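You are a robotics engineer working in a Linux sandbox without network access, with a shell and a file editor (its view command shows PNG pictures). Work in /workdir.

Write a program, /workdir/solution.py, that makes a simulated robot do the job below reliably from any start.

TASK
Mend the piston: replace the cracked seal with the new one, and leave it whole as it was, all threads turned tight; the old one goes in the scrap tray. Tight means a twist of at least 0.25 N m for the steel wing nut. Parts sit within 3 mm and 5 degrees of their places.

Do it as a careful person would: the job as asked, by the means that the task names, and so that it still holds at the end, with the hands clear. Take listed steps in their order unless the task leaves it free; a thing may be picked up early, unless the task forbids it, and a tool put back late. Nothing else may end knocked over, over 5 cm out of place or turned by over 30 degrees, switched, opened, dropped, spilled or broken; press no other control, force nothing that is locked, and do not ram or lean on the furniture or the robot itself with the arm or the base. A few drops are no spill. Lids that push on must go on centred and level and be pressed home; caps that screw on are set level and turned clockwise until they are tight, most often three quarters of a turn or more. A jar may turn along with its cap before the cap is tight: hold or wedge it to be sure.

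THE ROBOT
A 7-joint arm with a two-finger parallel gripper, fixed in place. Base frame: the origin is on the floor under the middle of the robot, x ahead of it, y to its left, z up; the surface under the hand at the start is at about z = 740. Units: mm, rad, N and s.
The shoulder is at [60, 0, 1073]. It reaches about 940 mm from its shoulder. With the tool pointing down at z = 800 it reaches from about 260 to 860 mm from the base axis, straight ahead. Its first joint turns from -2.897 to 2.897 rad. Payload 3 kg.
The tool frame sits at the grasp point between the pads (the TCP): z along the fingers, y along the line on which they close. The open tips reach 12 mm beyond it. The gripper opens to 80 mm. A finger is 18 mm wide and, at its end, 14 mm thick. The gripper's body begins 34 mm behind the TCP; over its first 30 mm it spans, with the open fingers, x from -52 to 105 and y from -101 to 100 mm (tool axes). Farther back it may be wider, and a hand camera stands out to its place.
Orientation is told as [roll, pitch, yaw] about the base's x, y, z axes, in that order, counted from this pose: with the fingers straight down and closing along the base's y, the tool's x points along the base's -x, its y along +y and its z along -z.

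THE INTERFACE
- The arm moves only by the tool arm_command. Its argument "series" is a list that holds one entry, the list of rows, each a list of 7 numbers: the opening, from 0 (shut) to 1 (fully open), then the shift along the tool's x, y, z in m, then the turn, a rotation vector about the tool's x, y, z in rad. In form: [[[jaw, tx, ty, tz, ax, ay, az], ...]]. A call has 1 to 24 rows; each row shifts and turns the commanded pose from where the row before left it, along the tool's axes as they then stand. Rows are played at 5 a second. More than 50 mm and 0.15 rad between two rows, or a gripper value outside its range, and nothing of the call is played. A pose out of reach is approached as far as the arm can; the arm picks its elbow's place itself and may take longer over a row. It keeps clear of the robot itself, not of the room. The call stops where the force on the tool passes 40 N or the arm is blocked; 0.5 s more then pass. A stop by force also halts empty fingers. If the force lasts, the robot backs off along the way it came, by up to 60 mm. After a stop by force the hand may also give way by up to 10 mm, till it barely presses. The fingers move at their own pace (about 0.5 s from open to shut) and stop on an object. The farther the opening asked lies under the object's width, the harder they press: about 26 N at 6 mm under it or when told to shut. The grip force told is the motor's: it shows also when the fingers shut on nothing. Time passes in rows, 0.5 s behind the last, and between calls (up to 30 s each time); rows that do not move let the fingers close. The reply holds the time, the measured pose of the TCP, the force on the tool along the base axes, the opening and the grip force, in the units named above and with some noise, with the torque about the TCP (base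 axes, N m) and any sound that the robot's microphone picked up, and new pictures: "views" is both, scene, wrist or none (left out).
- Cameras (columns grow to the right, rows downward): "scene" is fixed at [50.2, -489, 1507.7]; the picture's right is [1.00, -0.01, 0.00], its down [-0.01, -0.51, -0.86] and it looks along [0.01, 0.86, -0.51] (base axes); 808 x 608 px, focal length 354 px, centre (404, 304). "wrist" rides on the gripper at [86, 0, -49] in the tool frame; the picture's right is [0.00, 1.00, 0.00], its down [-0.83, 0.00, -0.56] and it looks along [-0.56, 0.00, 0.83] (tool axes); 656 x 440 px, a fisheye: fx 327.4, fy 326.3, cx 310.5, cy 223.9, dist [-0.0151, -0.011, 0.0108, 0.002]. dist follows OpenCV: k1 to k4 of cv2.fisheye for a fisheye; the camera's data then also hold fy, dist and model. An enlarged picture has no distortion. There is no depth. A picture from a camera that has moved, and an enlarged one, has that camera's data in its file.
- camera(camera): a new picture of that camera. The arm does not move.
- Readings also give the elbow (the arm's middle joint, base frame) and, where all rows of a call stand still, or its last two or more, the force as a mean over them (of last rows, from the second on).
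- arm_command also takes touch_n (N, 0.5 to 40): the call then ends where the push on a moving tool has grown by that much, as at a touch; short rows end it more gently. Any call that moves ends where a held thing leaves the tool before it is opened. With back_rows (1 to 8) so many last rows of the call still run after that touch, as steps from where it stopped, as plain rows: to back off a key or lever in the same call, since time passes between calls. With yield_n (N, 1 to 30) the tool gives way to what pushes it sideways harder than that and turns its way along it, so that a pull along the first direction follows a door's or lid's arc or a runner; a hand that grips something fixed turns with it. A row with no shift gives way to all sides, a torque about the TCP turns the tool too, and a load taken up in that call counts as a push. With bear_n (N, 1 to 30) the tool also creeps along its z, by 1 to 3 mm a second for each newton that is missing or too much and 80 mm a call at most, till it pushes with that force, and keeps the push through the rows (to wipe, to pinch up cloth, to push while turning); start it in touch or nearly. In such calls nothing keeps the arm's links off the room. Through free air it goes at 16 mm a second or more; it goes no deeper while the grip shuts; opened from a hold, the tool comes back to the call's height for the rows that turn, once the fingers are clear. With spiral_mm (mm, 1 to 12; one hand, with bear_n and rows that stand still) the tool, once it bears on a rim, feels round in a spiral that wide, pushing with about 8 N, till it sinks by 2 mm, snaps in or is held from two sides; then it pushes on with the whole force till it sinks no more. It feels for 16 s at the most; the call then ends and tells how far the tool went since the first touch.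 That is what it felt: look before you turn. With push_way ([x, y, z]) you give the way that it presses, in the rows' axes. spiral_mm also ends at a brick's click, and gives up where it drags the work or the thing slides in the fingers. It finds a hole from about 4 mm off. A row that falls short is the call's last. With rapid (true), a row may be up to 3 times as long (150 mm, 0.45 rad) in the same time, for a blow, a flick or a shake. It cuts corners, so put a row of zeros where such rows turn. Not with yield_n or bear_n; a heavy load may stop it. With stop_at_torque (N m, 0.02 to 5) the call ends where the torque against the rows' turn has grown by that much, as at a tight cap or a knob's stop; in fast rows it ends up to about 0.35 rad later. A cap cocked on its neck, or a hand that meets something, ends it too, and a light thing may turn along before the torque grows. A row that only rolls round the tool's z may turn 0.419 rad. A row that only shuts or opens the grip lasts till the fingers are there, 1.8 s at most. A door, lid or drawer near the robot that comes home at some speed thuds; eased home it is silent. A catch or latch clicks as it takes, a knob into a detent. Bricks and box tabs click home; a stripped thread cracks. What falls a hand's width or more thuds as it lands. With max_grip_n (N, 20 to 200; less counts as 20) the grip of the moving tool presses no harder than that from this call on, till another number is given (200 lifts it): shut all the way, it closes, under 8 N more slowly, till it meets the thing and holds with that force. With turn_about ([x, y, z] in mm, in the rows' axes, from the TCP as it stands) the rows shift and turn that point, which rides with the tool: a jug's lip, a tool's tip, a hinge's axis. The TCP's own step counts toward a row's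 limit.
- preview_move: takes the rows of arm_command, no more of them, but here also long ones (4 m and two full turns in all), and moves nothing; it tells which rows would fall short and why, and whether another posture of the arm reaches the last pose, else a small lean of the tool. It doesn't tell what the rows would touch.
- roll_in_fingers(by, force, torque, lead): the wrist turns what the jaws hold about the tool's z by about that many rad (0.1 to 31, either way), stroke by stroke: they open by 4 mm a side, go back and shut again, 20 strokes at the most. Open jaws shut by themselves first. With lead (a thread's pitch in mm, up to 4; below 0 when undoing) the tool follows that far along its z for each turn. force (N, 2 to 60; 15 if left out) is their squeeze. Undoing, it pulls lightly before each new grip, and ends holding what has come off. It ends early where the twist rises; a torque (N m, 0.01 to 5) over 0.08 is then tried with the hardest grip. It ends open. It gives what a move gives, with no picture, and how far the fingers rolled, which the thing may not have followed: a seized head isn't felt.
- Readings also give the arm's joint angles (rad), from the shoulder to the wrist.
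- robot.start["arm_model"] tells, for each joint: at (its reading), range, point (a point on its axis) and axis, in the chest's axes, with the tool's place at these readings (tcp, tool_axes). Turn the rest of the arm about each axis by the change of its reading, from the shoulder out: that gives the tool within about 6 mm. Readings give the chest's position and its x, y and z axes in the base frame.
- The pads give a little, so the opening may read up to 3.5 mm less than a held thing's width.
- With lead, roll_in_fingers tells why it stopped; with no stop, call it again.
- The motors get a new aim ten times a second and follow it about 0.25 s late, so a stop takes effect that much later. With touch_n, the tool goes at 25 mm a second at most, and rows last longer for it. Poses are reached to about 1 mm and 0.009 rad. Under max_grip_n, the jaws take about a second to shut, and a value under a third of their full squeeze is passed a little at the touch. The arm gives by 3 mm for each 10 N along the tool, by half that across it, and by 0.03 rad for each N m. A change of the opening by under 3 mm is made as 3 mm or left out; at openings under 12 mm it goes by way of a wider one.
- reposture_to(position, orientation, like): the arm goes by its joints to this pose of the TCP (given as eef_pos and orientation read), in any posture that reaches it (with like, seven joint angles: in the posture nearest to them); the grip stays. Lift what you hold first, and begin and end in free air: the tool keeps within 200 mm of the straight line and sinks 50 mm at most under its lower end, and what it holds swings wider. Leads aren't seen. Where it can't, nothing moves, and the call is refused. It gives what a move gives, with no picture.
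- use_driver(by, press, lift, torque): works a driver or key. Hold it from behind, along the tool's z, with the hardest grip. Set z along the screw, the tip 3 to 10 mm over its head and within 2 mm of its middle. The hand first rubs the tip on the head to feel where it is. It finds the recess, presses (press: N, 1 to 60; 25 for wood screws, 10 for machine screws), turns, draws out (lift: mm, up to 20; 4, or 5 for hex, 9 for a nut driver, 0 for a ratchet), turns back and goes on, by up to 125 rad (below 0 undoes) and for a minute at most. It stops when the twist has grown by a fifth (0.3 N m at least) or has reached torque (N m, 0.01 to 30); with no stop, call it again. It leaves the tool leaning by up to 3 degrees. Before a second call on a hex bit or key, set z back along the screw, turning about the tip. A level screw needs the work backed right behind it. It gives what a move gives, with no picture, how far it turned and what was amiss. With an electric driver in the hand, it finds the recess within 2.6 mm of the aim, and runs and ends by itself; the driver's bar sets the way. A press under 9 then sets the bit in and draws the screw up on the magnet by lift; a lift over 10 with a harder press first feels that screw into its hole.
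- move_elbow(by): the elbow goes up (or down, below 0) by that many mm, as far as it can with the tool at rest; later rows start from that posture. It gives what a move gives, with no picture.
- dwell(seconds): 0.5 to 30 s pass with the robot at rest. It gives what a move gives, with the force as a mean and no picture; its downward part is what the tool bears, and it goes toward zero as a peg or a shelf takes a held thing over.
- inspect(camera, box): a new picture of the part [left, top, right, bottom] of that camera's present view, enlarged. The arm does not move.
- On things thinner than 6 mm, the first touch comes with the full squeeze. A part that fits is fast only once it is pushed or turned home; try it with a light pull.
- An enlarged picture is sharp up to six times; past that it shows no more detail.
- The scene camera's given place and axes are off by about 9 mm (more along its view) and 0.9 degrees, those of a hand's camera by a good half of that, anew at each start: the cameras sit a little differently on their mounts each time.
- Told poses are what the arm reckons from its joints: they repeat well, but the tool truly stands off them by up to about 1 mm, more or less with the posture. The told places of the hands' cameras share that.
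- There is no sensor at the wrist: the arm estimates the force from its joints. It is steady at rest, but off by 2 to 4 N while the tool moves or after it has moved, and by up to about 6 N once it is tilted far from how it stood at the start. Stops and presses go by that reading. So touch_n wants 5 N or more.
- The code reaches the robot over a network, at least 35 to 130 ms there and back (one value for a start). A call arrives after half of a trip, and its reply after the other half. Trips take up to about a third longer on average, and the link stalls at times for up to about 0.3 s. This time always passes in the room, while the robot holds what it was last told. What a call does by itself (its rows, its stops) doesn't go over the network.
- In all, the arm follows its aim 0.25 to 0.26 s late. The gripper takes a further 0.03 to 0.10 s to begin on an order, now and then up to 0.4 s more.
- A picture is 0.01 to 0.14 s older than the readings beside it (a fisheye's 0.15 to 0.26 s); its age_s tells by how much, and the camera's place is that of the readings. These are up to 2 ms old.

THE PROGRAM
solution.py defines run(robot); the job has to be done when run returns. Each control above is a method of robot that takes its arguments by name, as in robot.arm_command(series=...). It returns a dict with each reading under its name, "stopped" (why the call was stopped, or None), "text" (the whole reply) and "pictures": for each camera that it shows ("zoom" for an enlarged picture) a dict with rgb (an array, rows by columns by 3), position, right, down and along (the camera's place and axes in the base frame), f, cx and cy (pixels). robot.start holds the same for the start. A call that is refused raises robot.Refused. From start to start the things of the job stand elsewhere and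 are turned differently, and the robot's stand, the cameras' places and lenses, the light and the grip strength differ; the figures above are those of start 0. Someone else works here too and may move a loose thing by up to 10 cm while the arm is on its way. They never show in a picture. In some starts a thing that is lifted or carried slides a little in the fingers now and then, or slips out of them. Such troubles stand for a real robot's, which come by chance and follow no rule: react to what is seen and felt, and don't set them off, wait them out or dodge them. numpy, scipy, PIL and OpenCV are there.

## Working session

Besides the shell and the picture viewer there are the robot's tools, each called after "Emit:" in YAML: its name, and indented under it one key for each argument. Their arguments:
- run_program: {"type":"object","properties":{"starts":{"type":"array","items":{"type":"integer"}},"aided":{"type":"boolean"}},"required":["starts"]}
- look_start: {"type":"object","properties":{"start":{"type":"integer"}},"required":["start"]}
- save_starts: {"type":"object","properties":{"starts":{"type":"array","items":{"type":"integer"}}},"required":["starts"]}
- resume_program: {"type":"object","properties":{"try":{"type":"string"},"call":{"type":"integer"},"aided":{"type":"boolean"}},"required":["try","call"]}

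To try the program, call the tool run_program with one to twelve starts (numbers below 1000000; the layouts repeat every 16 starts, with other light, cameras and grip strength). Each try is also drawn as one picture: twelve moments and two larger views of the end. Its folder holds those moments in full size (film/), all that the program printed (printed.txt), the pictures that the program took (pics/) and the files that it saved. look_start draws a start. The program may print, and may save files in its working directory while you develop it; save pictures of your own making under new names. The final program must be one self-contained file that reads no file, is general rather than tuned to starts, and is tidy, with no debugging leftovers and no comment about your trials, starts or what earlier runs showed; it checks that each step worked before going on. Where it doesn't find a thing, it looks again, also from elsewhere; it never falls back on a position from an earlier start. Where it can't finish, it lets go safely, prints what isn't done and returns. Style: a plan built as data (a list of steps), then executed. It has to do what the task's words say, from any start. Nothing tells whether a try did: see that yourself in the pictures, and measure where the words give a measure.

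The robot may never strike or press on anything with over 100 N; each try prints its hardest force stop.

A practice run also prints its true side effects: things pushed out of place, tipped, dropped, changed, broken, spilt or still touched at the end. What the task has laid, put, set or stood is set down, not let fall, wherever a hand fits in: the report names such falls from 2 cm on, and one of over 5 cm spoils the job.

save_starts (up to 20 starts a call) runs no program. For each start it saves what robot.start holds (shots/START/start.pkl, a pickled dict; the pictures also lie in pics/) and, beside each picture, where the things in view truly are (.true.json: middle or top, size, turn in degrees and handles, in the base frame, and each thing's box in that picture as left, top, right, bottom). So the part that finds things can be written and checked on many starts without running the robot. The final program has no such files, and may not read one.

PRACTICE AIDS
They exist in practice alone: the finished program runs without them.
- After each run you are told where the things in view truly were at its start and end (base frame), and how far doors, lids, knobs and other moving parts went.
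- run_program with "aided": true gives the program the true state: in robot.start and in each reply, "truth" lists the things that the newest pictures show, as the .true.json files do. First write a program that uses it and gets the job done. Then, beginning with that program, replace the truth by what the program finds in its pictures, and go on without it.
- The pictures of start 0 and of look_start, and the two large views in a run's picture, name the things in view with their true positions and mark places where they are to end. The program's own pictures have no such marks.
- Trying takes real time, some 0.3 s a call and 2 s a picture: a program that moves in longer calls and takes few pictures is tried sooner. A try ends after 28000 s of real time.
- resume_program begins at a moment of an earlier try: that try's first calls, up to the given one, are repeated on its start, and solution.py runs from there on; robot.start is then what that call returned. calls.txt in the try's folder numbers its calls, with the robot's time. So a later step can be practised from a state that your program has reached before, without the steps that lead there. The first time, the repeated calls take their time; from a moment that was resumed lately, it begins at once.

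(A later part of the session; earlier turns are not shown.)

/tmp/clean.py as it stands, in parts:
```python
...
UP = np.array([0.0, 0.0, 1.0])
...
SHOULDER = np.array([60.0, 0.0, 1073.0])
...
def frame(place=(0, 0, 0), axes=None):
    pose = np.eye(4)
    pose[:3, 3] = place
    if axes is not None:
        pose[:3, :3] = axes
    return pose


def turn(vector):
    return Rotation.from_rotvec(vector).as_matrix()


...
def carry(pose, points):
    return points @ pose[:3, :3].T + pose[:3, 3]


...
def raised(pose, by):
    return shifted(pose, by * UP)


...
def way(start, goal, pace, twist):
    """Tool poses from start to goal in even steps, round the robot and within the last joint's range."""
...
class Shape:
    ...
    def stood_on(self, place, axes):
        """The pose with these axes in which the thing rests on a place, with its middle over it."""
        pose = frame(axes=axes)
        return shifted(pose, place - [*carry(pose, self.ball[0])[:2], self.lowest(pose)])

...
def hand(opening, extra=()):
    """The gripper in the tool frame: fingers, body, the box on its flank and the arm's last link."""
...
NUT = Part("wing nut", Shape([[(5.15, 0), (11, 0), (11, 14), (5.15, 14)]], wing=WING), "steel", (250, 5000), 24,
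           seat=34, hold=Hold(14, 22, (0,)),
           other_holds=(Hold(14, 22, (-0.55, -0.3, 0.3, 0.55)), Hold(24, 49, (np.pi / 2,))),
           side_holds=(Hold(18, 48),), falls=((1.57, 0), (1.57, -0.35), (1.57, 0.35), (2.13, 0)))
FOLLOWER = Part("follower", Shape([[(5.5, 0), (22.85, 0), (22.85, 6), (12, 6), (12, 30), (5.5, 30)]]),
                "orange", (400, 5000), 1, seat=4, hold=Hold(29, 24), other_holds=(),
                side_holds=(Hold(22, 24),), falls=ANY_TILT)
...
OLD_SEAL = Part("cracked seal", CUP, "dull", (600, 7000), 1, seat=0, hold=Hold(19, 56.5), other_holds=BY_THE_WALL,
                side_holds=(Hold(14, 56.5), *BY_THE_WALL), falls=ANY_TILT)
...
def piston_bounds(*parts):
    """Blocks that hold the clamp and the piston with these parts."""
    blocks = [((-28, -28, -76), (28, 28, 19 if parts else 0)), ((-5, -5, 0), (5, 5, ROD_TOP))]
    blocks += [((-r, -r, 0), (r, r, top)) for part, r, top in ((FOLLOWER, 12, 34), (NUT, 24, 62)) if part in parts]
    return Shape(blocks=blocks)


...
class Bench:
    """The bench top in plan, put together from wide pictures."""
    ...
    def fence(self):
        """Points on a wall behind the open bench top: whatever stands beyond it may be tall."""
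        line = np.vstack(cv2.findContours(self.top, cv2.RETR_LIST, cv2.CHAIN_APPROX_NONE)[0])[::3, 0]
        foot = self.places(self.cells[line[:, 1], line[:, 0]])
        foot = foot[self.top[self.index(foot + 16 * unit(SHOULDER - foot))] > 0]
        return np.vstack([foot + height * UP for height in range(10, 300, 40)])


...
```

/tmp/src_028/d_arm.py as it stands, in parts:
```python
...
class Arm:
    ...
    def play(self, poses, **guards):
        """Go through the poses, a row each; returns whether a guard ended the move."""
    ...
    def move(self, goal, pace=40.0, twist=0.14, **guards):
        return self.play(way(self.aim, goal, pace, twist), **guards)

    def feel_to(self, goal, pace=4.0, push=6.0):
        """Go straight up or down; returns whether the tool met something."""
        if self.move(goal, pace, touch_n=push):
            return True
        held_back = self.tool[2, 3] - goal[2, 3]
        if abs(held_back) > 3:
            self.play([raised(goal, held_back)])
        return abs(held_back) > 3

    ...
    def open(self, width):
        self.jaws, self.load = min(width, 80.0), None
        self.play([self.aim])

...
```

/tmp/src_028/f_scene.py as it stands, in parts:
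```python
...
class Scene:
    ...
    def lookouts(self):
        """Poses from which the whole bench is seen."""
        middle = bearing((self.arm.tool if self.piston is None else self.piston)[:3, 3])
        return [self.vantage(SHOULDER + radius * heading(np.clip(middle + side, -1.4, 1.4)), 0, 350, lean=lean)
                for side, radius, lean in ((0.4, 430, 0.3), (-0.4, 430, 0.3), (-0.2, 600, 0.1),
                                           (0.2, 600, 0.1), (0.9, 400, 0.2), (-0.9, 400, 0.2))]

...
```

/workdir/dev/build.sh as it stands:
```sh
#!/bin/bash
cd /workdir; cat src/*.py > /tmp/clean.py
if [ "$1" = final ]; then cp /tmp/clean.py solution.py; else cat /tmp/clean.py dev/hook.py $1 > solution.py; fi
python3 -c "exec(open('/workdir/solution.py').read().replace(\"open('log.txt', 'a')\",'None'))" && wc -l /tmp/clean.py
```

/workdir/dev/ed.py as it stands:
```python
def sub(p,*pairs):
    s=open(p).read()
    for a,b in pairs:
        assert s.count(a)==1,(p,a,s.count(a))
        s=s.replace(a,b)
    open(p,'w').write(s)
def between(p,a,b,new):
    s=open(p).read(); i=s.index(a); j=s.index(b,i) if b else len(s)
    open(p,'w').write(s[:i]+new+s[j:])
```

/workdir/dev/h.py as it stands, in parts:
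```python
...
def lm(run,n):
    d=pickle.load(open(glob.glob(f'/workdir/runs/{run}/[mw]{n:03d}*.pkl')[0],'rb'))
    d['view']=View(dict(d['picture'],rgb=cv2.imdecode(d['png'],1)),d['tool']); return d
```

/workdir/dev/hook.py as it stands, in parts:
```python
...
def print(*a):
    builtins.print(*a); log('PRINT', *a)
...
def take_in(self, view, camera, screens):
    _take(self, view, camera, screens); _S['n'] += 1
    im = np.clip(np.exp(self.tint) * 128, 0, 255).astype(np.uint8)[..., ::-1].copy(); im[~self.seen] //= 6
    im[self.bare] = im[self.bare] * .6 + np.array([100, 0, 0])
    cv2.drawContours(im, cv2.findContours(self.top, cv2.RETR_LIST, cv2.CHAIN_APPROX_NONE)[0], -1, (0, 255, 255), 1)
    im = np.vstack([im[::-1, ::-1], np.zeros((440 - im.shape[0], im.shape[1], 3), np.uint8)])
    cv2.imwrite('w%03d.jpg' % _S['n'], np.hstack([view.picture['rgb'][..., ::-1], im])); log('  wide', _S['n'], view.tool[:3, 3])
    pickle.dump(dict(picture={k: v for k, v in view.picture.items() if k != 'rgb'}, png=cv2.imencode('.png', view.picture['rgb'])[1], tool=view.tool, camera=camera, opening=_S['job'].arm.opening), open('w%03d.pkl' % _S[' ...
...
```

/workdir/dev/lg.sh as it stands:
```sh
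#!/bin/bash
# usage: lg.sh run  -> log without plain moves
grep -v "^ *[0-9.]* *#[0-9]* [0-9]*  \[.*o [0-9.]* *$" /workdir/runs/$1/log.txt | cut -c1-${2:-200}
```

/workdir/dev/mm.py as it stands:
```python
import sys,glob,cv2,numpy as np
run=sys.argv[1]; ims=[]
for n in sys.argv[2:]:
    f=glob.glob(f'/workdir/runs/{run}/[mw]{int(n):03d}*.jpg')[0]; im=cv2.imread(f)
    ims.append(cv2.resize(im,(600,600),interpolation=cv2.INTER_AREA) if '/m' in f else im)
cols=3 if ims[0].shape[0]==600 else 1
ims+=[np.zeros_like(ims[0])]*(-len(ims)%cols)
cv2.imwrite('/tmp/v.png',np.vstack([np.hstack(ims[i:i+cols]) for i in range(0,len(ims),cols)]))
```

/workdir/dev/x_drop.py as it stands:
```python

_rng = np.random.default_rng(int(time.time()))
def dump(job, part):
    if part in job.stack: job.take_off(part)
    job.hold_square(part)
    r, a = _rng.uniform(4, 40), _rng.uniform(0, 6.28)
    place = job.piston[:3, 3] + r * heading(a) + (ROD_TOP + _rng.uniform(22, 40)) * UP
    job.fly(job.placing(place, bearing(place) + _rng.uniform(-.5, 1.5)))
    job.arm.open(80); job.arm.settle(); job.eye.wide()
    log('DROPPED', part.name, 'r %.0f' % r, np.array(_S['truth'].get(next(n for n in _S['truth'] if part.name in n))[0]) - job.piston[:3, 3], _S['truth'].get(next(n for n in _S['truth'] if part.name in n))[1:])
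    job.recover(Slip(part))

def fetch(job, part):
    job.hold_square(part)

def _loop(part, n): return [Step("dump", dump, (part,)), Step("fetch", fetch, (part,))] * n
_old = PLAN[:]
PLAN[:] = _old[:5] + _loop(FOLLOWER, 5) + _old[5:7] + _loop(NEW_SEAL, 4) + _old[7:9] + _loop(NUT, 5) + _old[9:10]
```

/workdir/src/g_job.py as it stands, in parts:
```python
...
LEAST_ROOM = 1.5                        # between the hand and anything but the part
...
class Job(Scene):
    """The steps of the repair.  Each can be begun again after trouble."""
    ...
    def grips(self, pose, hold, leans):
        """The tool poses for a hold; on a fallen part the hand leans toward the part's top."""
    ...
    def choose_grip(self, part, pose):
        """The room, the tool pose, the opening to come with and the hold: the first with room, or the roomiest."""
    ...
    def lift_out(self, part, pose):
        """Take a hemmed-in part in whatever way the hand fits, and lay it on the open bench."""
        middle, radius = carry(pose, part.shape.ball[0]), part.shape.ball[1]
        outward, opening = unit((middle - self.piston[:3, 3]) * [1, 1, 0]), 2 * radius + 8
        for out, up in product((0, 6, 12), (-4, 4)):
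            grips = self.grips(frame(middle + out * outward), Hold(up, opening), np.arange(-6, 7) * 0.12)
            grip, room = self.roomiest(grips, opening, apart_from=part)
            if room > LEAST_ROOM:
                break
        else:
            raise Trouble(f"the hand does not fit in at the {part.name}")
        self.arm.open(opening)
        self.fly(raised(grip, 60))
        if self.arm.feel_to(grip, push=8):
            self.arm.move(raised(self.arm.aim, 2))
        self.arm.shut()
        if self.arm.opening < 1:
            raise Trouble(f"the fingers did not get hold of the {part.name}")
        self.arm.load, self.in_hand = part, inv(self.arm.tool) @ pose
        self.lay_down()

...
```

```bash
cd /workdir; for r in 029_start202 029_start205; do echo == $r; dev/lg.sh $r 190 | awk '/STEP dump/{f=1} f' | grep -v "check_grip\|wide" | head -64; done
```

```text
== 029_start202
 186.2 === STEP dump follower
 186.2 take_off follower
 194.6   match 030_follower [657.85 304.47 819.52] yaw 134.8 tilt 0.2 share 0.95 moved [ 0.57 -0.04 -0.66] cpu 0.5
 194.6 grasp follower  
 197.1       #139 9 {'touch_n': 8} [657.9, 304.2, 848.3] [0.0, 0.002, 0.475] F [-0.8, -1.0, 0.3] Tz 0.06 o 46.1 
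 199.5       TRUE backing plate [658.0, 304.0, 813.0] -44.0 0
 199.5       TRUE brass follower [658.0, 304.0, 835.0] -40.0 0
 199.5       TRUE cracked seal [658.0, 304.0, 826.0] -44.0 0
 200.6       TRUE brass follower [657.0, 304.0, 885.0] -40.0 0
 200.6       TRUE cracked seal [658.0, 304.0, 825.0] -44.0 0
 200.6       #141 13 {'touch_n': 15} [656.9, 304.4, 898.6] [0.0, 0.002, 0.475] F [-0.6, -0.9, -2.9] Tz -0.19 o 22.1 
 203.8       TRUE brass follower [657.0, 304.0, 906.0] -40.0 0
 204.6       TRUE brass follower [658.0, 304.0, 906.0] -40.0 0
 205.6   match 031_follower [-0.48  0.1  28.53] yaw 72.3 tilt 179.7 share 0.91 moved [15.9  0.1  4.5] cpu 0.5
 205.6       TRUE brass follower [649.0, 300.0, 911.0] 2.0 0
 208.8       TRUE new seal [627.0, 157.0, 749.0] 34.0 0
 208.8       TRUE brass follower [421.0, 203.0, 757.0] -139.0 112
 208.8       TRUE cracked seal [657.0, 304.0, 825.0] -43.0 0
 208.8       #146 1  [649.3, 300.5, 924.9] [-0.005, 0.0, 1.203] F [-1.2, -0.4, -0.7] Tz 0.01 o 80.0 ['heard: thud']
 211.0       TRUE backing plate [658.0, 304.0, 813.0] -43.0 0
 211.0 DROPPED follower r 8 [-236.27 -101.51  -59.18] (-139.0, 112)
 211.0 recover 
 214.7   match 032_follower [657.19 302.67 827.03] yaw 0.0 tilt 0.5 share 0.27 moved [ -0.08  -1.84 -13.15] cpu 0.5
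 214.7 === STEP fetch follower
 214.7 pick_up follower
 214.7   roomiest [649.2  300.6  920.18] [ 0.47  0.   -0.    0.  ] room 22.0
 217.2   match 033_follower [649.38 316.46 739.22] yaw -0.2 tilt 0.0 share 0.20 moved [ 0.18 15.86 -0.96] cpu 0.7
 217.2   match 034_follower [660.64 341.71 763.98] yaw 43.0 tilt 94.4 share 0.15 moved [11.44 36.68 17.05] cpu 3.8
 217.2   spots orange [[627.0, 157.0]]
 217.2   roomiest [627.29 157.09 920.18] [ 0.27  0.   -0.    0.  ] room 22.0
 225.3   match 036_follower [626.52 156.88 739.28] yaw -0.3 tilt 0.0 share 0.34 moved [-0.77 -0.21 -0.9 ] cpu 0.7
 225.3   match 037_follower [619.54 153.15 775.33] yaw -1.1 tilt 166.9 share 0.48 moved [-7.75 -8.38 28.4 ] cpu 5.3
 235.1   spots orange [[623.0, 156.0]]
 238.6   spots orange [[624.0, 155.0]]
 242.1   spots orange [[626.0, 157.0]]
 245.2   spots orange [[626.0, 157.0]]
 250.1   spots orange [[-86.0, 547.0]]
 250.1   roomiest [-62.67 460.   920.18] [ 1.83  0.   -0.    0.  ] room 22.0
 253.3   match 043_follower [-100.76  565.79  740.56] yaw 0.0 tilt 0.0 share 0.09 moved [-14.89  18.83   0.38] cpu 0.7
 253.3   match 044_follower [-108.46  539.66  767.62] yaw -43.6 tilt 105.5 share 0.45 moved [-22.59 -11.74  20.68] cpu 5.0
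 266.5   spots orange [[624.0, 153.0]]
 266.5 PRINT Trouble: the follower is nowhere to be seen.
 266.5 recover 
 266.5 pick_up follower
 266.5   roomiest [649.2  300.6  920.18] [ 0.47  0.   -0.    0.  ] room 22.0
 272.1   match 046_follower [643.3  309.46 738.77] yaw -0.0 tilt 0.0 share 0.21 moved [-5.9   8.86 -1.41] cpu 0.7
 272.1   match 047_follower [659.68 343.06 762.46] yaw 45.9 tilt 85.3 share 0.16 moved [10.48 38.02 15.53] cpu 4.4
 272.1   spots orange [[627.0, 157.0]]
 272.1   roomiest [627.31 156.67 920.18] [ 0.27  0.   -0.    0.  ] room 22.0
 280.8   match 049_follower [626.61 156.61 739.17] yaw 0.0 tilt 0.0 share 0.35 moved [-0.7  -0.06 -1.01] cpu 0.8
 280.8   match 050_follower [623.42 153.38 771.84] yaw 79.0 tilt 152.2 share 0.35 moved [-3.89 -7.73 24.9 ] cpu 5.3
 290.9   spots orange [[623.0, 157.0]]
 295.1   spots orange [[624.0, 154.0]]
 298.7   spots orange [[627.0, 156.0]]
 301.9   spots orange [[625.0, 157.0]]
 306.7   spots orange [[-86.0, 547.0]]
 306.7   roomiest [-55.26 431.06 920.18] [ 1.83  0.   -0.    0.  ] room 22.0
 310.1   match 056_follower [-88.52 576.06 742.31] yaw -0.0 tilt 0.0 share 0.11 moved [-2.26 29.07  2.13] cpu 0.7
 310.1   match 057_follower [-82.07 574.15 758.9 ] yaw -43.6 tilt 118.1 share 0.45 moved [ 4.18 22.73 11.97] cpu 5.2
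 322.6   spots orange [[624.0, 153.0]]
 322.6 PRINT Trouble: the follower is nowhere to be seen.
 322.6 recover 
 322.6 pick_up follower
 322.6   roomiest [649.2  300.6  920.18] [ 0.47  0.   -0.    0.  ] room 22.0
== 029_start205
 208.6 === STEP dump follower
 208.6 take_off follower
 208.6       #142 1  [547.5, -139.4, 798.3] [-0.016, -0.001, -0.283] F [0.2, 0.2, -0.3] Tz 0.15 o 46.0 ['stops so far: 1, the hardest at 40 N']
 210.4       #143 5  [547.2, -138.7, 920.2] [-0.016, -0.001, -0.283] F [0.4, -1.0, -0.8] Tz 0.09 o 46.0 ['stops so far: 1, the hardest at 40 N']
 212.0       #144 6  [780.5, -200.1, 920.7] [-0.002, 0.0, -0.274] F [1.3, -1.4, -0.2] Tz 0.0 o 46.0 ['stops so far: 1, the hardest at 40 N']
 214.5       #145 1  [780.4, -199.1, 910.2] [-0.002, 0.0, -0.274] F [1.1, -0.4, 0.8] Tz 0.02 o 46.0 ['stops so far: 1, the hardest at 40 N']
 217.1   match 033_follower [ 780.55 -200.65  820.09] yaw 90.1 tilt 0.1 share 0.93 moved [ 0.26 -0.14 -0.43] cpu 0.5
 217.1 grasp follower  
 217.1       #148 1  [780.9, -199.6, 890.4] [-0.002, 0.0, -0.274] F [0.3, -0.5, 0.2] Tz -0.01 o 46.0 ['stops so far: 1, the hardest at 40 N']
 218.6       #149 3  [780.8, -199.4, 879.8] [-0.002, 0.0, -0.274] F [0.8, -1.1, 0.0] Tz 0.11 o 46.0 ['stops so far: 1, the hardest at 40 N']
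 219.8       #150 1  [780.8, -201.0, 891.6] [-0.002, 0.0, -0.274] F [1.0, 0.2, -0.3] Tz 0.11 o 46.0 ['stops so far: 1, the hardest at 40 N']
 220.6       #151 3  [780.9, -200.9, 882.3] [-0.002, 0.0, -0.274] F [0.7, 0.6, -0.2] Tz 0.21 o 46.0 ['stops so far: 1, the hardest at 40 N']
 221.8       #152 9 {'touch_n': 8} [781.0, -200.9, 848.9] [-0.001, 0.0, -0.265] F [0.6, 0.0, 0.6] Tz 0.15 o 46.0 ['stops so far: 1, the hardest at 40 N']
 224.2       #153 2  [780.9, -200.9, 848.9] [-0.001, 0.0, -0.265] F [0.8, -0.2, 0.6] Tz 0.14 o 22.8 ['stops so far: 1, the hardest at 40 N']
 225.3       TRUE brass follower [779.0, -200.0, 885.0] -90.0 0
 225.3       #154 13 {'touch_n': 15} [780.2, -200.5, 899.5] [-0.001, 0.0, -0.265] F [2.2, -0.8, -1.0] Tz 0.07 o 22.8 ['stops so far: 1, the hardest at 40 N']
 228.5       TRUE brass follower [780.0, -200.0, 906.0] -90.0 0
 228.5       #155 1  [780.7, -200.8, 919.8] [0.003, 0.006, -0.265] F [0.8, -0.8, -1.3] Tz 0.1 o 22.8 ['stops so far: 1, the hardest at 40 N']
 230.4   match 034_follower [ 0.35  0.   28.7 ] yaw 74.8 tilt 179.9 share 0.87 moved [16.28  0.    4.7 ] cpu 0.7
 230.4       TRUE brass follower [812.0, -186.0, 907.0] -5.0 0
 230.4       #158 11  [812.9, -185.6, 920.9] [0.002, -0.005, 1.213] F [0.4, -0.5, -1.2] Tz 0.07 o 22.8 ['stops so far: 1, the hardest at 40 N']
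 234.0       TRUE brass follower [812.0, -186.0, 902.0] -5.0 0
 234.0       #159 1  [812.8, -185.3, 916.1] [0.002, -0.005, 1.218] F [0.0, -0.5, -1.6] Tz 0.14 o 22.8 ['stops so far: 1, the hardest at 40 N']
 234.9       TRUE backing plate [779.0, -201.0, 813.0] -90.0 0
 234.9       TRUE brass follower [863.0, -173.0, 756.0] -127.0 113
 234.9       TRUE cracked seal [781.0, -200.0, 825.0] -91.0 0
 234.9       #160 1  [812.9, -185.6, 916.4] [0.002, -0.005, 1.218] F [0.0, -0.9, -0.1] Tz 0.09 o 80.0 ['heard: thud', 'stops so far: 1, the hardest at 40 N']
 235.9       TRUE brass follower [863.0, -173.0, 756.0] -126.0 113
 237.0 DROPPED follower r 36 [ 82.7   27.51 -60.52] (-126.0, 113)
 237.0 recover 
 237.0       #163 1  [812.2, -184.7, 920.6] [0.002, -0.005, 1.218] F [-0.1, 0.1, -1.0] Tz 0.03 o 80.0 ['stops so far: 1, the hardest at 40 N']
 237.8       #164 1  [812.3, -184.7, 920.7] [0.002, -0.005, 1.22] F [-0.1, 0.0, -0.9] Tz 0.02 o 80.0 ['stops so far: 1, the hardest at 40 N']
 238.6       #165 11  [780.3, -201.3, 930.5] [0.005, 0.003, -0.269] F [1.8, -0.5, 0.3] Tz 0.01 o 80.0 ['stops so far: 1, the hardest at 40 N']
 242.5   match 035_follower [ 777.11 -201.77  836.93] yaw 0.0 tilt 0.6 share 0.34 moved [-3.18 -1.26 -3.59] cpu 0.5
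 242.5 === STEP fetch follower
 242.5 pick_up follower
 242.5   roomiest [ 812.9  -185.6   920.52] [-0.24  0.   -0.    0.  ] room 22.0
 242.5       #168 1  [812.8, -185.5, 920.2] [0.003, 0.004, -0.235] F [0.4, 0.2, -1.5] Tz 0.08 o 80.0 ['stops so far: 1, the hardest at 40 N']
 245.1   match 036_follower [ 832.4  -206.76  740.11] yaw -0.0 tilt 0.0 share 0.11 moved [ 19.5  -21.16  -0.41] cpu 0.7
 245.1   match 037_follower [ 811.38 -199.53  772.56] yaw 72.3 tilt 147.6 share 0.11 moved [ -1.52 -18.36  25.29] cpu 3.0
 245.1   spots orange [[877.0, -173.0]]
 245.1   roomiest [ 818.06 -160.47  920.52] [-0.21  0.   -0.    0.  ] room 22.0
 245.1       #173 1  [817.8, -160.4, 920.0] [0.004, 0.003, -0.204] F [0.8, -1.0, -1.8] Tz 0.04 o 80.0 ['stops so far: 1, the hardest at 40 N']
 251.3   match 039_follower [ 872.14 -176.09  741.42] yaw 0.0 tilt 0.0 share 0.11 moved [-4.62 -3.2   0.9 ] cpu 0.7
 251.3   match 040_follower [ 877.19 -169.57  762.46] yaw -75.5 tilt 113.4 share 0.83 moved [ 0.43 -1.11 15.19] cpu 5.1
 251.3   roomiest [ 857.63 -174.56  754.54] [ 0.25  0.09 -0.37  0.  ] room 0.0
 251.3   roomiest none
 251.3   roomiest [ 857.63 -174.56  753.82] [ 0.25  0.05 -0.19  0.  ] room 0.0
 251.3   roomiest none
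 251.3   roomiest [ 857.63 -174.56  754.54] [ 0.25  0.09 -0.37  0.  ] room 0.0
 251.3   roomiest none
 251.3   roomiest [ 857.63 -174.56  753.82] [ 0.25  0.05 -0.19  0.  ] room 0.0
 251.3   roomiest none
 251.3 lift_out follower 
 251.3   roomiest [ 863.85 -172.97  753.98] [-0.21 -0.05 -0.23  0.  ] room 0.0
 251.3   roomiest [ 863.85 -172.97  760.5 ] [-0.21 -0.05 -0.23  0.  ] room 0.0
 251.3   roomiest [ 869.55 -171.09  753.98] [-0.21 -0.05 -0.23  0.  ] room 0.0
 251.3   roomiest [ 869.55 -171.09  760.5 ] [-0.21 -0.05 -0.23  0.  ] room 0.0
 251.3   roomiest [ 875.25 -169.21  754.46] [-0.2  -0.07 -0.35  0.  ] room 0.0
 251.3   roomiest [ 875.25 -169.21  760.5 ] [-0.2  -0.07 -0.35  0.  ] room 0.0
 251.3 PRINT Trouble: the hand does not fit in at the follower.
 251.3 recover 
 251.3 pick_up follower
 251.3   roomiest [ 818.44 -157.38  920.52] [-0.2  0.  -0.   0. ] room 22.0
```

```bash
cd /workdir; grep -n "fell short" runs/029_start205/log.txt | head -1; n=$(grep -n "fell short" runs/029_start205/log.txt | head -1 | cut -d: -f1); sed -n "$((n-32)),$((n+22))p" runs/029_start205/log.txt | cut -c1-230; python3 dev/mm.py 029_start202 35 38 39 40
```

```text
154: 186.9 PRINT Trouble: the arm fell short of its aim (stopped in row 12: the force on the tool passed its limit at 40 N (the readings are from after the stop); the commanded pose is now the measured one).
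 150.8       #106 9  [780.2, -199.6, 873.0] [-0.007, -0.002, -1.531] F [-0.2, 0.0, -0.7] Tz 0.11 o 66.0 
 153.8       #107 2  [780.2, -200.1, 872.9] [-0.009, -0.002, -1.524] F [1.4, 0.2, -0.6] Tz 0.14 o 21.0 
 155.1       #108 8 {'touch_n': 8} [780.3, -200.1, 872.9] [-0.009, -0.002, -1.524] F [-0.2, 0.4, -0.6] Tz 0.14 o 21.0 ['stopped in row 5: the force on the tool changed by as much as was asked; the commanded pose now lies on the ro
 156.6       #109 1 {'touch_n': 6.0} [780.3, -200.1, 872.9] [-0.009, -0.002, -1.524] F [-0.1, 0.3, -0.6] Tz 0.14 o 21.0 
 157.4       TRUE steel wing nut [780.0, -200.0, 873.0] -87.0 0
 157.4       #110 24 {'stop_at_torque': 0.9} [780.2, -200.5, 873.8] [0.0, 0.005, 1.625] F [0.1, -4.2, -0.7] Tz 0.05 o 21.0 
 162.8       #111 1  [780.9, -199.9, 873.0] [0.005, -0.002, 1.619] F [0.3, -0.6, -0.6] Tz 0.12 o 66.4 
 164.8   match 025_nut [ 780.25 -200.43  859.37] yaw 93.2 tilt 0.0 share 0.85 moved [-0.05  0.08 -0.28] cpu 0.5
 164.8       #114 9  [780.3, -200.0, 873.0] [-0.007, 0.0, -1.527] F [-0.7, -0.6, 0.3] Tz 0.07 o 66.4 
 167.8       #115 2  [780.4, -200.0, 873.1] [-0.007, 0.0, -1.523] F [-0.5, -0.6, 0.4] Tz 0.03 o 21.2 
 169.0       TRUE steel wing nut [780.0, -200.0, 884.0] -87.0 0
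 169.0       #116 8 {'touch_n': 8} [780.2, -199.8, 883.9] [-0.007, -0.002, -1.523] F [0.0, -0.6, -0.4] Tz -0.09 o 21.2 
 171.2       TRUE steel wing nut [779.0, -200.0, 919.0] -87.0 0
 171.2       #117 2  [779.8, -199.6, 919.4] [-0.009, 0.0, -1.522] F [1.2, 0.0, -1.1] Tz 0.1 o 21.2 
 172.1       TRUE steel wing nut [780.0, -200.0, 920.0] -87.0 0
 173.2   match 026_nut [-1.26  0.05 14.32] yaw -0.2 tilt 179.2 share 0.75 moved [6.58 0.09 2.72] cpu 2.0
 173.2   check_grip [-1.26  0.05 14.32] axis [   4.17  -13.26 -999.9 ]
 173.2   free_spot [ 548.   -140.    740.52]
 173.2       TRUE steel wing nut [548.0, -138.0, 941.0] -16.0 1
 173.2       #120 9  [548.3, -137.4, 940.4] [0.0, -0.002, -0.288] F [0.1, -0.2, -1.2] Tz 0.11 o 21.2 
 177.7       TRUE steel wing nut [548.0, -137.0, 941.0] -16.0 1
 178.8       TRUE steel wing nut [548.0, -138.0, 941.0] -16.0 1
 178.8   wide 27 [ 548.6 -137.4  940.5]
 178.8 bring_over 
 178.8   roomiest [ 546.88 -139.53  754.85] [-0.28 -0.01  0.01  0.  ] room 22.0
 178.8       TRUE steel wing nut [546.0, -138.0, 795.0] -16.0 1
 178.8       #123 6  [546.4, -137.8, 794.9] [-0.016, 0.009, -0.284] F [0.6, -0.7, -1.1] Tz 0.01 o 21.0 
 181.9   match 028_nut [ 0.33  0.03 13.53] yaw 0.8 tilt 179.2 share 0.79 moved [ 9.46 -0.02  2.42] cpu 1.9
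 181.9   check_grip [ 0.33  0.03 13.53] axis [  -7.62  -11.93 -999.9 ]
 181.9 set_down   
 181.9       TRUE steel wing nut [547.0, -138.0, 754.0] -16.0 0
 181.9       #126 12 {'touch_n': 6.0} [547.2, -138.7, 754.2] [-0.014, -0.002, -0.285] F [-1.5, 0.8, 0.8] Tz 0.01 o 21.2 ['stops so far: 1, the hardest at 40 N', 'stopped in row 12: the force on the tool passed its limit at 40 N (t
 186.9 PRINT Trouble: the arm fell short of its aim (stopped in row 12: the force on the tool passed its limit at 40 N (the readings are from after the stop); the commanded pose is now the measured one).
 186.9 recover 
 186.9       TRUE steel wing nut [547.0, -138.0, 921.0] -16.0 0
 186.9       #127 7  [547.0, -138.4, 921.1] [-0.014, -0.002, -0.285] F [1.0, -0.5, -1.3] Tz -0.01 o 21.2 ['stops so far: 1, the hardest at 40 N']
 188.9       TRUE steel wing nut [509.0, -127.0, 941.0] 30.0 1
 188.9       #128 6  [508.8, -127.1, 940.7] [0.002, 0.002, 0.513] F [0.7, -0.1, 0.2] Tz 0.07 o 21.2 ['stops so far: 1, the hardest at 40 N']
 190.7       TRUE steel wing nut [509.0, -127.0, 940.0] 30.0 1
 191.8   match 029_nut [-0.29  0.04 13.86] yaw -0.2 tilt 179.2 share 0.85 moved [7.07 0.01 2.5 ] cpu 2.0
 191.8   check_grip [-0.29  0.04 13.86] axis [  -1.36  -14.69 -999.89]
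 191.8   free_spot [ 548.   -140.    740.52]
 191.8       TRUE steel wing nut [548.0, -140.0, 941.0] -16.0 1
 191.8       #131 6  [548.2, -139.7, 940.4] [0.002, 0.0, -0.278] F [0.0, -0.2, -0.8] Tz 0.07 o 21.0 ['stops so far: 1, the hardest at 40 N']
 195.8       TRUE steel wing nut [548.0, -140.0, 941.0] -15.0 1
 196.9   wide 30 [ 548.2 -139.5  940.6]
 196.9 bring_over 
 196.9   roomiest [ 547.75 -139.75  754.38] [-0.28 -0.01  0.    0.  ] room 22.0
 196.9       TRUE steel wing nut [547.0, -140.0, 795.0] -16.0 0
 196.9       #134 6  [547.7, -139.9, 794.7] [-0.016, -0.003, -0.283] F [1.3, -0.2, -0.7] Tz 0.06 o 21.0 ['stops so far: 1, the hardest at 40 N']
 200.0   match 031_nut [-0.39  0.13 13.95] yaw -0.4 tilt 179.0 share 0.74 moved [7.68 0.1  2.68] cpu 2.0
 200.0   check_grip [-0.39  0.13 13.95] axis [  -1.03  -18.06 -999.84]
 200.0 set_down   
 200.0       TRUE steel wing nut [547.0, -139.0, 754.0] -16.0 0
 200.0       #137 11 {'touch_n': 6.0} [547.9, -139.2, 753.9] [-0.016, -0.001, -0.283] F [0.1, 0.0, 0.4] Tz 0.23 o 21.2 ['stops so far: 1, the hardest at 40 N', 'stopped in row 11: the force on the tool changed by as much as was as
```

View /tmp/v.png

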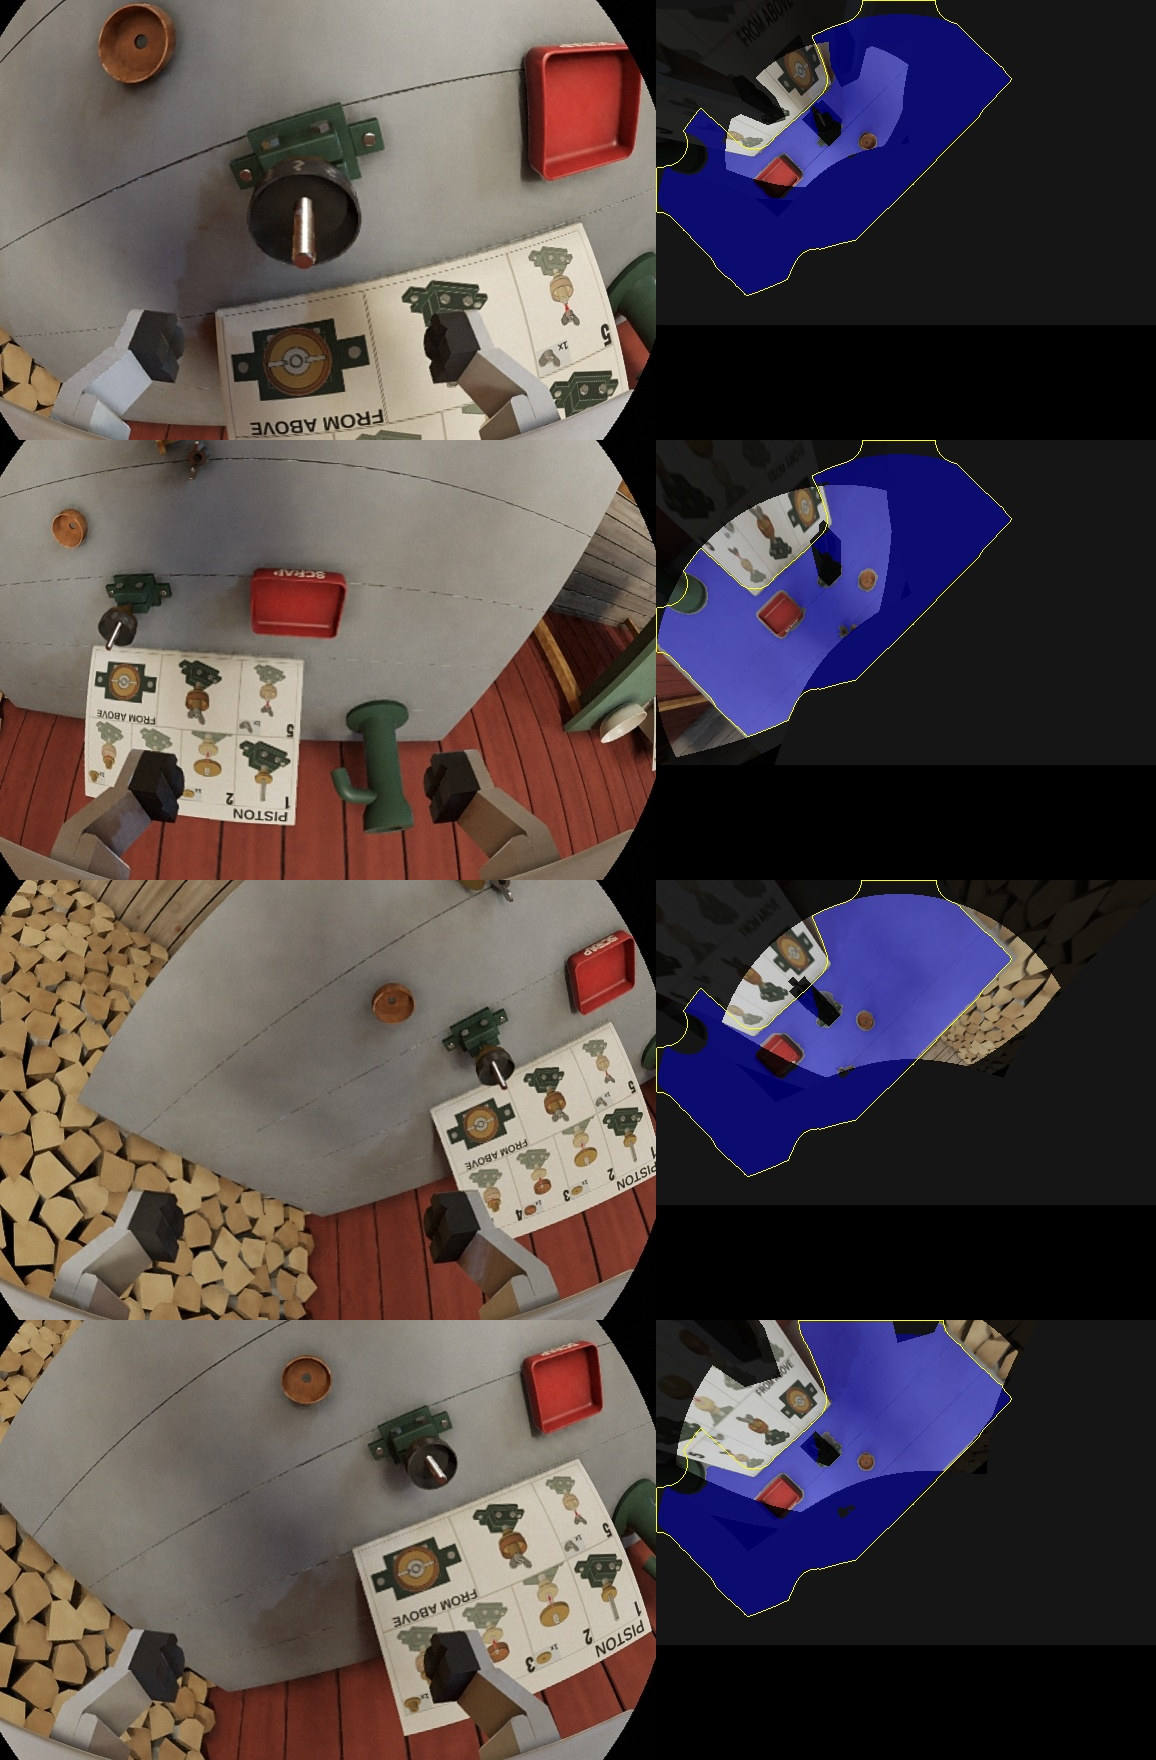

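```bash
cd /workdir; python3 - <<'EOF'
exec(open('dev/ed.py').read())
sub('src/f_scene.py',
('''((0.4, 430, 0.3), (-0.4, 430, 0.3), (-0.2, 600, 0.1),
                                           (0.2, 600, 0.1), (0.9, 400, 0.2), (-0.9, 400, 0.2))]''',
'''((0.4, 430, 0.3), (-0.4, 430, 0.3), (-0.4, 350, 0), (0.4, 350, 0),
                                           (0.2, 600, 0.1), (-0.2, 600, 0.1), (-1, 350, 0), (1, 350, 0))]'''))
sub('src/d_arm.py',
('''        """Go straight up or down; returns whether the tool met something."""
        if self.move(goal, pace, touch_n=push):
            return True
''','''        """Go straight up or down, slowly at the end; returns whether the tool met something."""
        near = raised(goal, np.clip(self.aim[2, 3] - goal[2, 3], -7.5, 7.5))
        if self.play(way(self.aim, near, pace, 0.14) + way(near, goal, 1.5, 0.14), touch_n=push):
            return True
'''))
between('src/g_job.py','        for out, up in product((0, 6, 12), (-4, 4)):','            grips = self.grips(frame(middle',
'''        top = carry(pose, part.shape.skin)[:, 2].max() - middle[2]
        for out, up in sorted(product((0, 6, 12, 18), np.arange(-4, top + 4, 7)), key=sum):
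''')
EOF
cat > dev/t22.py <<'EOF'
exec(open('dev/h.py').read())
run=sys.argv[1]
ws=sorted(glob.glob(f'runs/{run}/w*.pkl'))[:5]
d=lm(run,int(sys.argv[2]))
class A: load=None
J=Job.__new__(Job); J.arm=A(); J.bench=Bench(); J.piston=d['piston']; J.bench.height=J.piston[2,3]-76; J.stack=[OLD_SEAL]; J.poses={}
for w in ws:
    e=lm(run,int(w.split('/')[-1][1:4])); J.bench.take_in(e['view'],e['camera'],[(hand(80),e['tool']),(piston_bounds(OLD_SEAL,FOLLOWER,NUT),J.piston)])
F=J.bench.fence(); J.bench.fence=lambda:F
class Done(Exception): pass
def op(w): raise Done
J.arm.open=op
def one(a):
    part,x,y=a
    rng=np.random.default_rng(abs(x*1000+y))
    place=carry(J.piston,np.array([x,y,-76.]))
    pose=part.shape.stood_on(place,turn(rng.uniform(0,6.28)*UP)@turn([1.96 if part is FOLLOWER else 2.13,0,0]))
    sk=carry(inv(J.piston)@pose,part.shape.skin)
    if ((abs(sk[:,0])<34)&(abs(sk[:,1])<30)&(sk[:,2]<-66)|(abs(sk[:,0])<57)&(abs(sk[:,1])<12)&(sk[:,2]<-67)|(abs(sk[:,0])<27)&(abs(sk[:,1])<25)).any(): return ' '
    if J.choose_grip(part,pose)[0]>LEAST_ROOM: return '.'
    try: J.lift_out(part,pose)
    except Done: return 'o'
    except Trouble: return '#'
def two(a): return one(((FOLLOWER,NUT)[a[0]],a[1],a[2]))
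from multiprocessing import Pool
print('piston',J.piston[:3,3],'robot dir in piston frame',carry(inv(J.piston),SHOULDER)[:2])
R=range(-120,121,20)
with Pool() as P:
    out=[np.array(P.map(two,[(k,x,y) for y in R for x in R])).reshape(len(R),-1) for k in (0,1)]
for a,b in zip(*out): print(' '.join(a),'  |  ',' '.join(b))
EOF
nproc; time python3 dev/t22.py 029_start205 40;  python3 dev/t22.py 029_start202 33
```

```text
2
piston [ 780.3  -200.51  816.52] robot dir in piston frame [201.17 720.11]
# # # # # # o o o o o o o   |   # # # # # # # o o o o o o
# # o o # # o o o o o o .   |   # # # # # # # o o o o o .
o o o o # # # # o o o o .   |   o o o o # # # # o o o o .
o o o o # # # # # o o . o   |   o o o # # # # # # o o o o
o o o #           o o . .   |   o o o #           o o . .
o o                 o . o   |   o o o                 . o
o . o               . . .   |   o . o               . . .
. . o               o . .   |   . . o               o . .
. o . o           . o . o   |   . o . o o       o . o . o
. o . o o o o . o o . o .   |   . o . o o o o o o o . o .
. . . o . o . o o . o . .   |   . . . o . o . o . . o . .
. . o . . . . . o o . . .   |   . . o . . . . . o o o . .
. . . . . . . . . o . . .   |   . . . . . . . . . o . . .
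piston [657.27 304.51 816.18] robot dir in piston frame [204.39 638.5 ]
o # # # # # # # # # # # #   |   # # # # # # # # # # # # #
. o . # # # # # # o o o o   |   . o o # # # # # # o o o o
o o o o o # # # o o o o o   |   o o o o o # # # o o o o o
o . o o o # # # o o o o o   |   o o o o o # # # # o o o o
. . o o           o o o .   |   . . o o #         o o o .
o o o               o . .   |   o o o             o o . .
o . o                 . o   |   o .                 o . o
o o .               o o o   |   o o .                 o o
. o . o o         . . . .   |   . o . o           . . . .
. . . . o o o o o . . . .   |   . . . . o o o o o . . . .
. o o . o o . . o . . . .   |   . o o . o o . . o . . . .
. . . o . o . . o . . . .   |   . . . o . o . . o . . . .
. . . o o . . . o . . . .   |   . . . o o . . . o . . . .
real	0m30.608s
user	0m59.445s
sys	0m0.088s
```

```bash
cd /workdir; sed -i 's/r, a = _rng.uniform(4, 40), _rng.uniform(0, 6.28)/r, a = _rng.uniform(3, 36), bearing(job.piston[:3, 3]) + np.pi + _rng.uniform(-1.5, 1.5)/' dev/x_drop.py; echo '
_att2 = attempt
def attempt(job, action, things=(), goes=12): return _att2(job, action, things, min(goes, 4))' >> dev/x_drop.py; dev/build.sh dev/x_drop.py
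```

```text
1461 /tmp/clean.py
```

Emit:
run_program:
  starts: [200,201,205,209]
  aided: true

```text
start 200: the program ran to its end; ended at 1023 s after 706 calls; force stops 0; side effects: piston follower was dropped, not set down; picture: runs/030_start200/film.png
truly, at the start (base frame, mm): backing plate middle [728.0, 375.0, 813.0], turned -45.0 degrees; new seal middle [635.0, 181.0, 749.0], turned 139.0 degrees; brass follower middle [728.0, 375.0, 835.0], turned -45.0 degrees; steel wing nut middle [728.0, 375.0, 864.0], turned -45.0 degrees; cracked seal middle [728.0, 375.0, 825.0], turned -45.0 degrees; scrap tray top [559.0, 559.0, 744.0], turned -45.0 degrees
truly, at the end (base frame, mm): backing plate middle [729.0, 375.0, 813.0], turned -46.0 degrees; new seal middle [581.0, 520.0, 773.0], turned -135.0 degrees; brass follower middle [384.0, 439.0, 755.0], turned 121.0 degrees; steel wing nut middle [494.0, 328.0, 754.0], turned 38.0 degrees; cracked seal middle [559.0, 558.0, 753.0], turned -5.0 degrees; scrap tray top [558.0, 559.0, 744.0], turned -45.0 degrees
Trouble: the follower has turned in the fingers.
Trouble: the follower does not stand where it was put.
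Trouble: the new seal is nowhere to be seen.
Trouble: the new seal is nowhere to be seen.
Trouble: the new seal is nowhere to be seen.
Trouble: the new seal is nowhere to be seen.
Not done: fetch; dump; fetch; dump; fetch; dump; fetch; put the new seal on the rod; put the follower back; dump; fetch; dump; fetch; dump; fetch; dump; fetch; dump; fetch; put the wing nut back.

start 201: the program ran to its end; ended at 483 s after 342 calls; force stops 0; side effects: piston follower was dropped, not set down; picture: runs/030_start201/film.png
truly, at the start (base frame, mm): backing plate middle [693.0, 410.0, 813.0], turned -45.0 degrees; new seal middle [765.0, 202.0, 749.0], turned -17.0 degrees; brass follower middle [693.0, 410.0, 835.0], turned -45.0 degrees; steel wing nut middle [693.0, 410.0, 864.0], turned -45.0 degrees; cracked seal middle [693.0, 410.0, 825.0], turned -45.0 degrees; scrap tray top [523.0, 594.0, 744.0], turned -45.0 degrees; scrap tray middle [523.0, 594.0, 754.0], turned -45.0 degrees
truly, at the end (base frame, mm): backing plate middle [693.0, 411.0, 813.0], turned -46.0 degrees; new seal middle [765.0, 202.0, 749.0], turned -17.0 degrees; brass follower middle [643.0, 349.0, 757.0], turned -44.0 degrees; steel wing nut middle [472.0, 317.0, 754.0], turned 38.0 degrees; cracked seal middle [692.0, 410.0, 825.0], turned -53.0 degrees; scrap tray top [523.0, 594.0, 744.0], turned -45.0 degrees; scrap tray middle [523.0, 594.0, 754.0], turned -45.0 degrees; leaflet middle [936.0, 484.0, 873.0], turned -60.0 degrees
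Trouble: the follower is no longer where it was.
Trouble: the follower is no longer where it was.
Trouble: the follower is no longer where it was.
Trouble: the follower is no longer where it was.
Not done: fetch; dump; fetch; take off the follower and set it aside; put the cracked seal in the scrap tray; dump; fetch; dump; fetch; dump; fetch; dump; fetch; put the new seal on the rod; put the follower back; dump; fetch; dump; fetch; dump; fetch; dump; fetch; dump; fetch; put the wing nut back.

start 205: the program ran to its end; ended at 721 s after 467 calls; force stops 0; side effects: piston follower on the floor; piston follower was dropped, not set down; picture: runs/030_start205/film.png
truly, at the start (base frame, mm): backing plate middle [780.0, -200.0, 813.0], turned -90.0 degrees; new seal middle [849.0, -250.0, 749.0], turned -27.0 degrees; brass follower middle [780.0, -200.0, 835.0], turned -90.0 degrees; steel wing nut middle [780.0, -200.0, 864.0], turned -90.0 degrees; cracked seal middle [780.0, -200.0, 825.0], turned -90.0 degrees; scrap tray top [790.0, 50.0, 744.0], turned -90.0 degrees
truly, at the end (base frame, mm): brass follower middle [277.0, -260.0, 15.0], turned -32.0 degrees; cracked seal middle [780.0, -201.0, 825.0], turned -88.0 degrees; scrap tray top [790.0, 50.0, 744.0], turned -90.0 degrees
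Trouble: the follower is nowhere to be seen.
Trouble: the follower is nowhere to be seen.
Trouble: the follower is nowhere to be seen.
Trouble: the follower is nowhere to be seen.
Not done: fetch; dump; fetch; dump; fetch; take off the follower and set it aside; put the cracked seal in the scrap tray; dump; fetch; dump; fetch; dump; fetch; dump; fetch; put the new seal on the rod; put the follower back; dump; fetch; dump; fetch; dump; fetch; dump; fetch; dump; fetch; put the wing nut back.

start 209: the program ran to its end; ended at 790 s after 549 calls; force stops 0; side effects: piston follower was dropped, not set down; picture: runs/030_start209/film.png
truly, at the start (base frame, mm): backing plate middle [622.0, 410.0, 813.0], turned -45.0 degrees; new seal middle [522.0, 312.0, 749.0], turned -25.0 degrees; brass follower middle [622.0, 410.0, 835.0], turned -45.0 degrees; steel wing nut middle [622.0, 410.0, 864.0], turned -45.0 degrees; cracked seal middle [622.0, 410.0, 825.0], turned -45.0 degrees; scrap tray top [452.0, 594.0, 744.0], turned -45.0 degrees; scrap tray middle [452.0, 594.0, 754.0], turned -45.0 degrees
truly, at the end (base frame, mm): backing plate middle [622.0, 410.0, 813.0], turned -45.0 degrees; new seal middle [1277.0, 232.0, 769.0], turned 53.0 degrees; brass follower middle [258.0, 520.0, 755.0], turned -24.0 degrees; steel wing nut middle [644.0, 170.0, 754.0], turned 16.0 degrees; cracked seal middle [452.0, 593.0, 753.0], turned -71.0 degrees; scrap tray top [452.0, 594.0, 744.0], turned -45.0 degrees
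Trouble: the follower slipped out of the fingers.
Trouble: the new seal is nowhere to be seen.
Trouble: the new seal is nowhere to be seen.
Trouble: the new seal is nowhere to be seen.
Trouble: the new seal is nowhere to be seen.
Not done: fetch; dump; fetch; dump; fetch; dump; fetch; put the new seal on the rod; put the follower back; dump; fetch; dump; fetch; dump; fetch; dump; fetch; dump; fetch; put the wing nut back.
```

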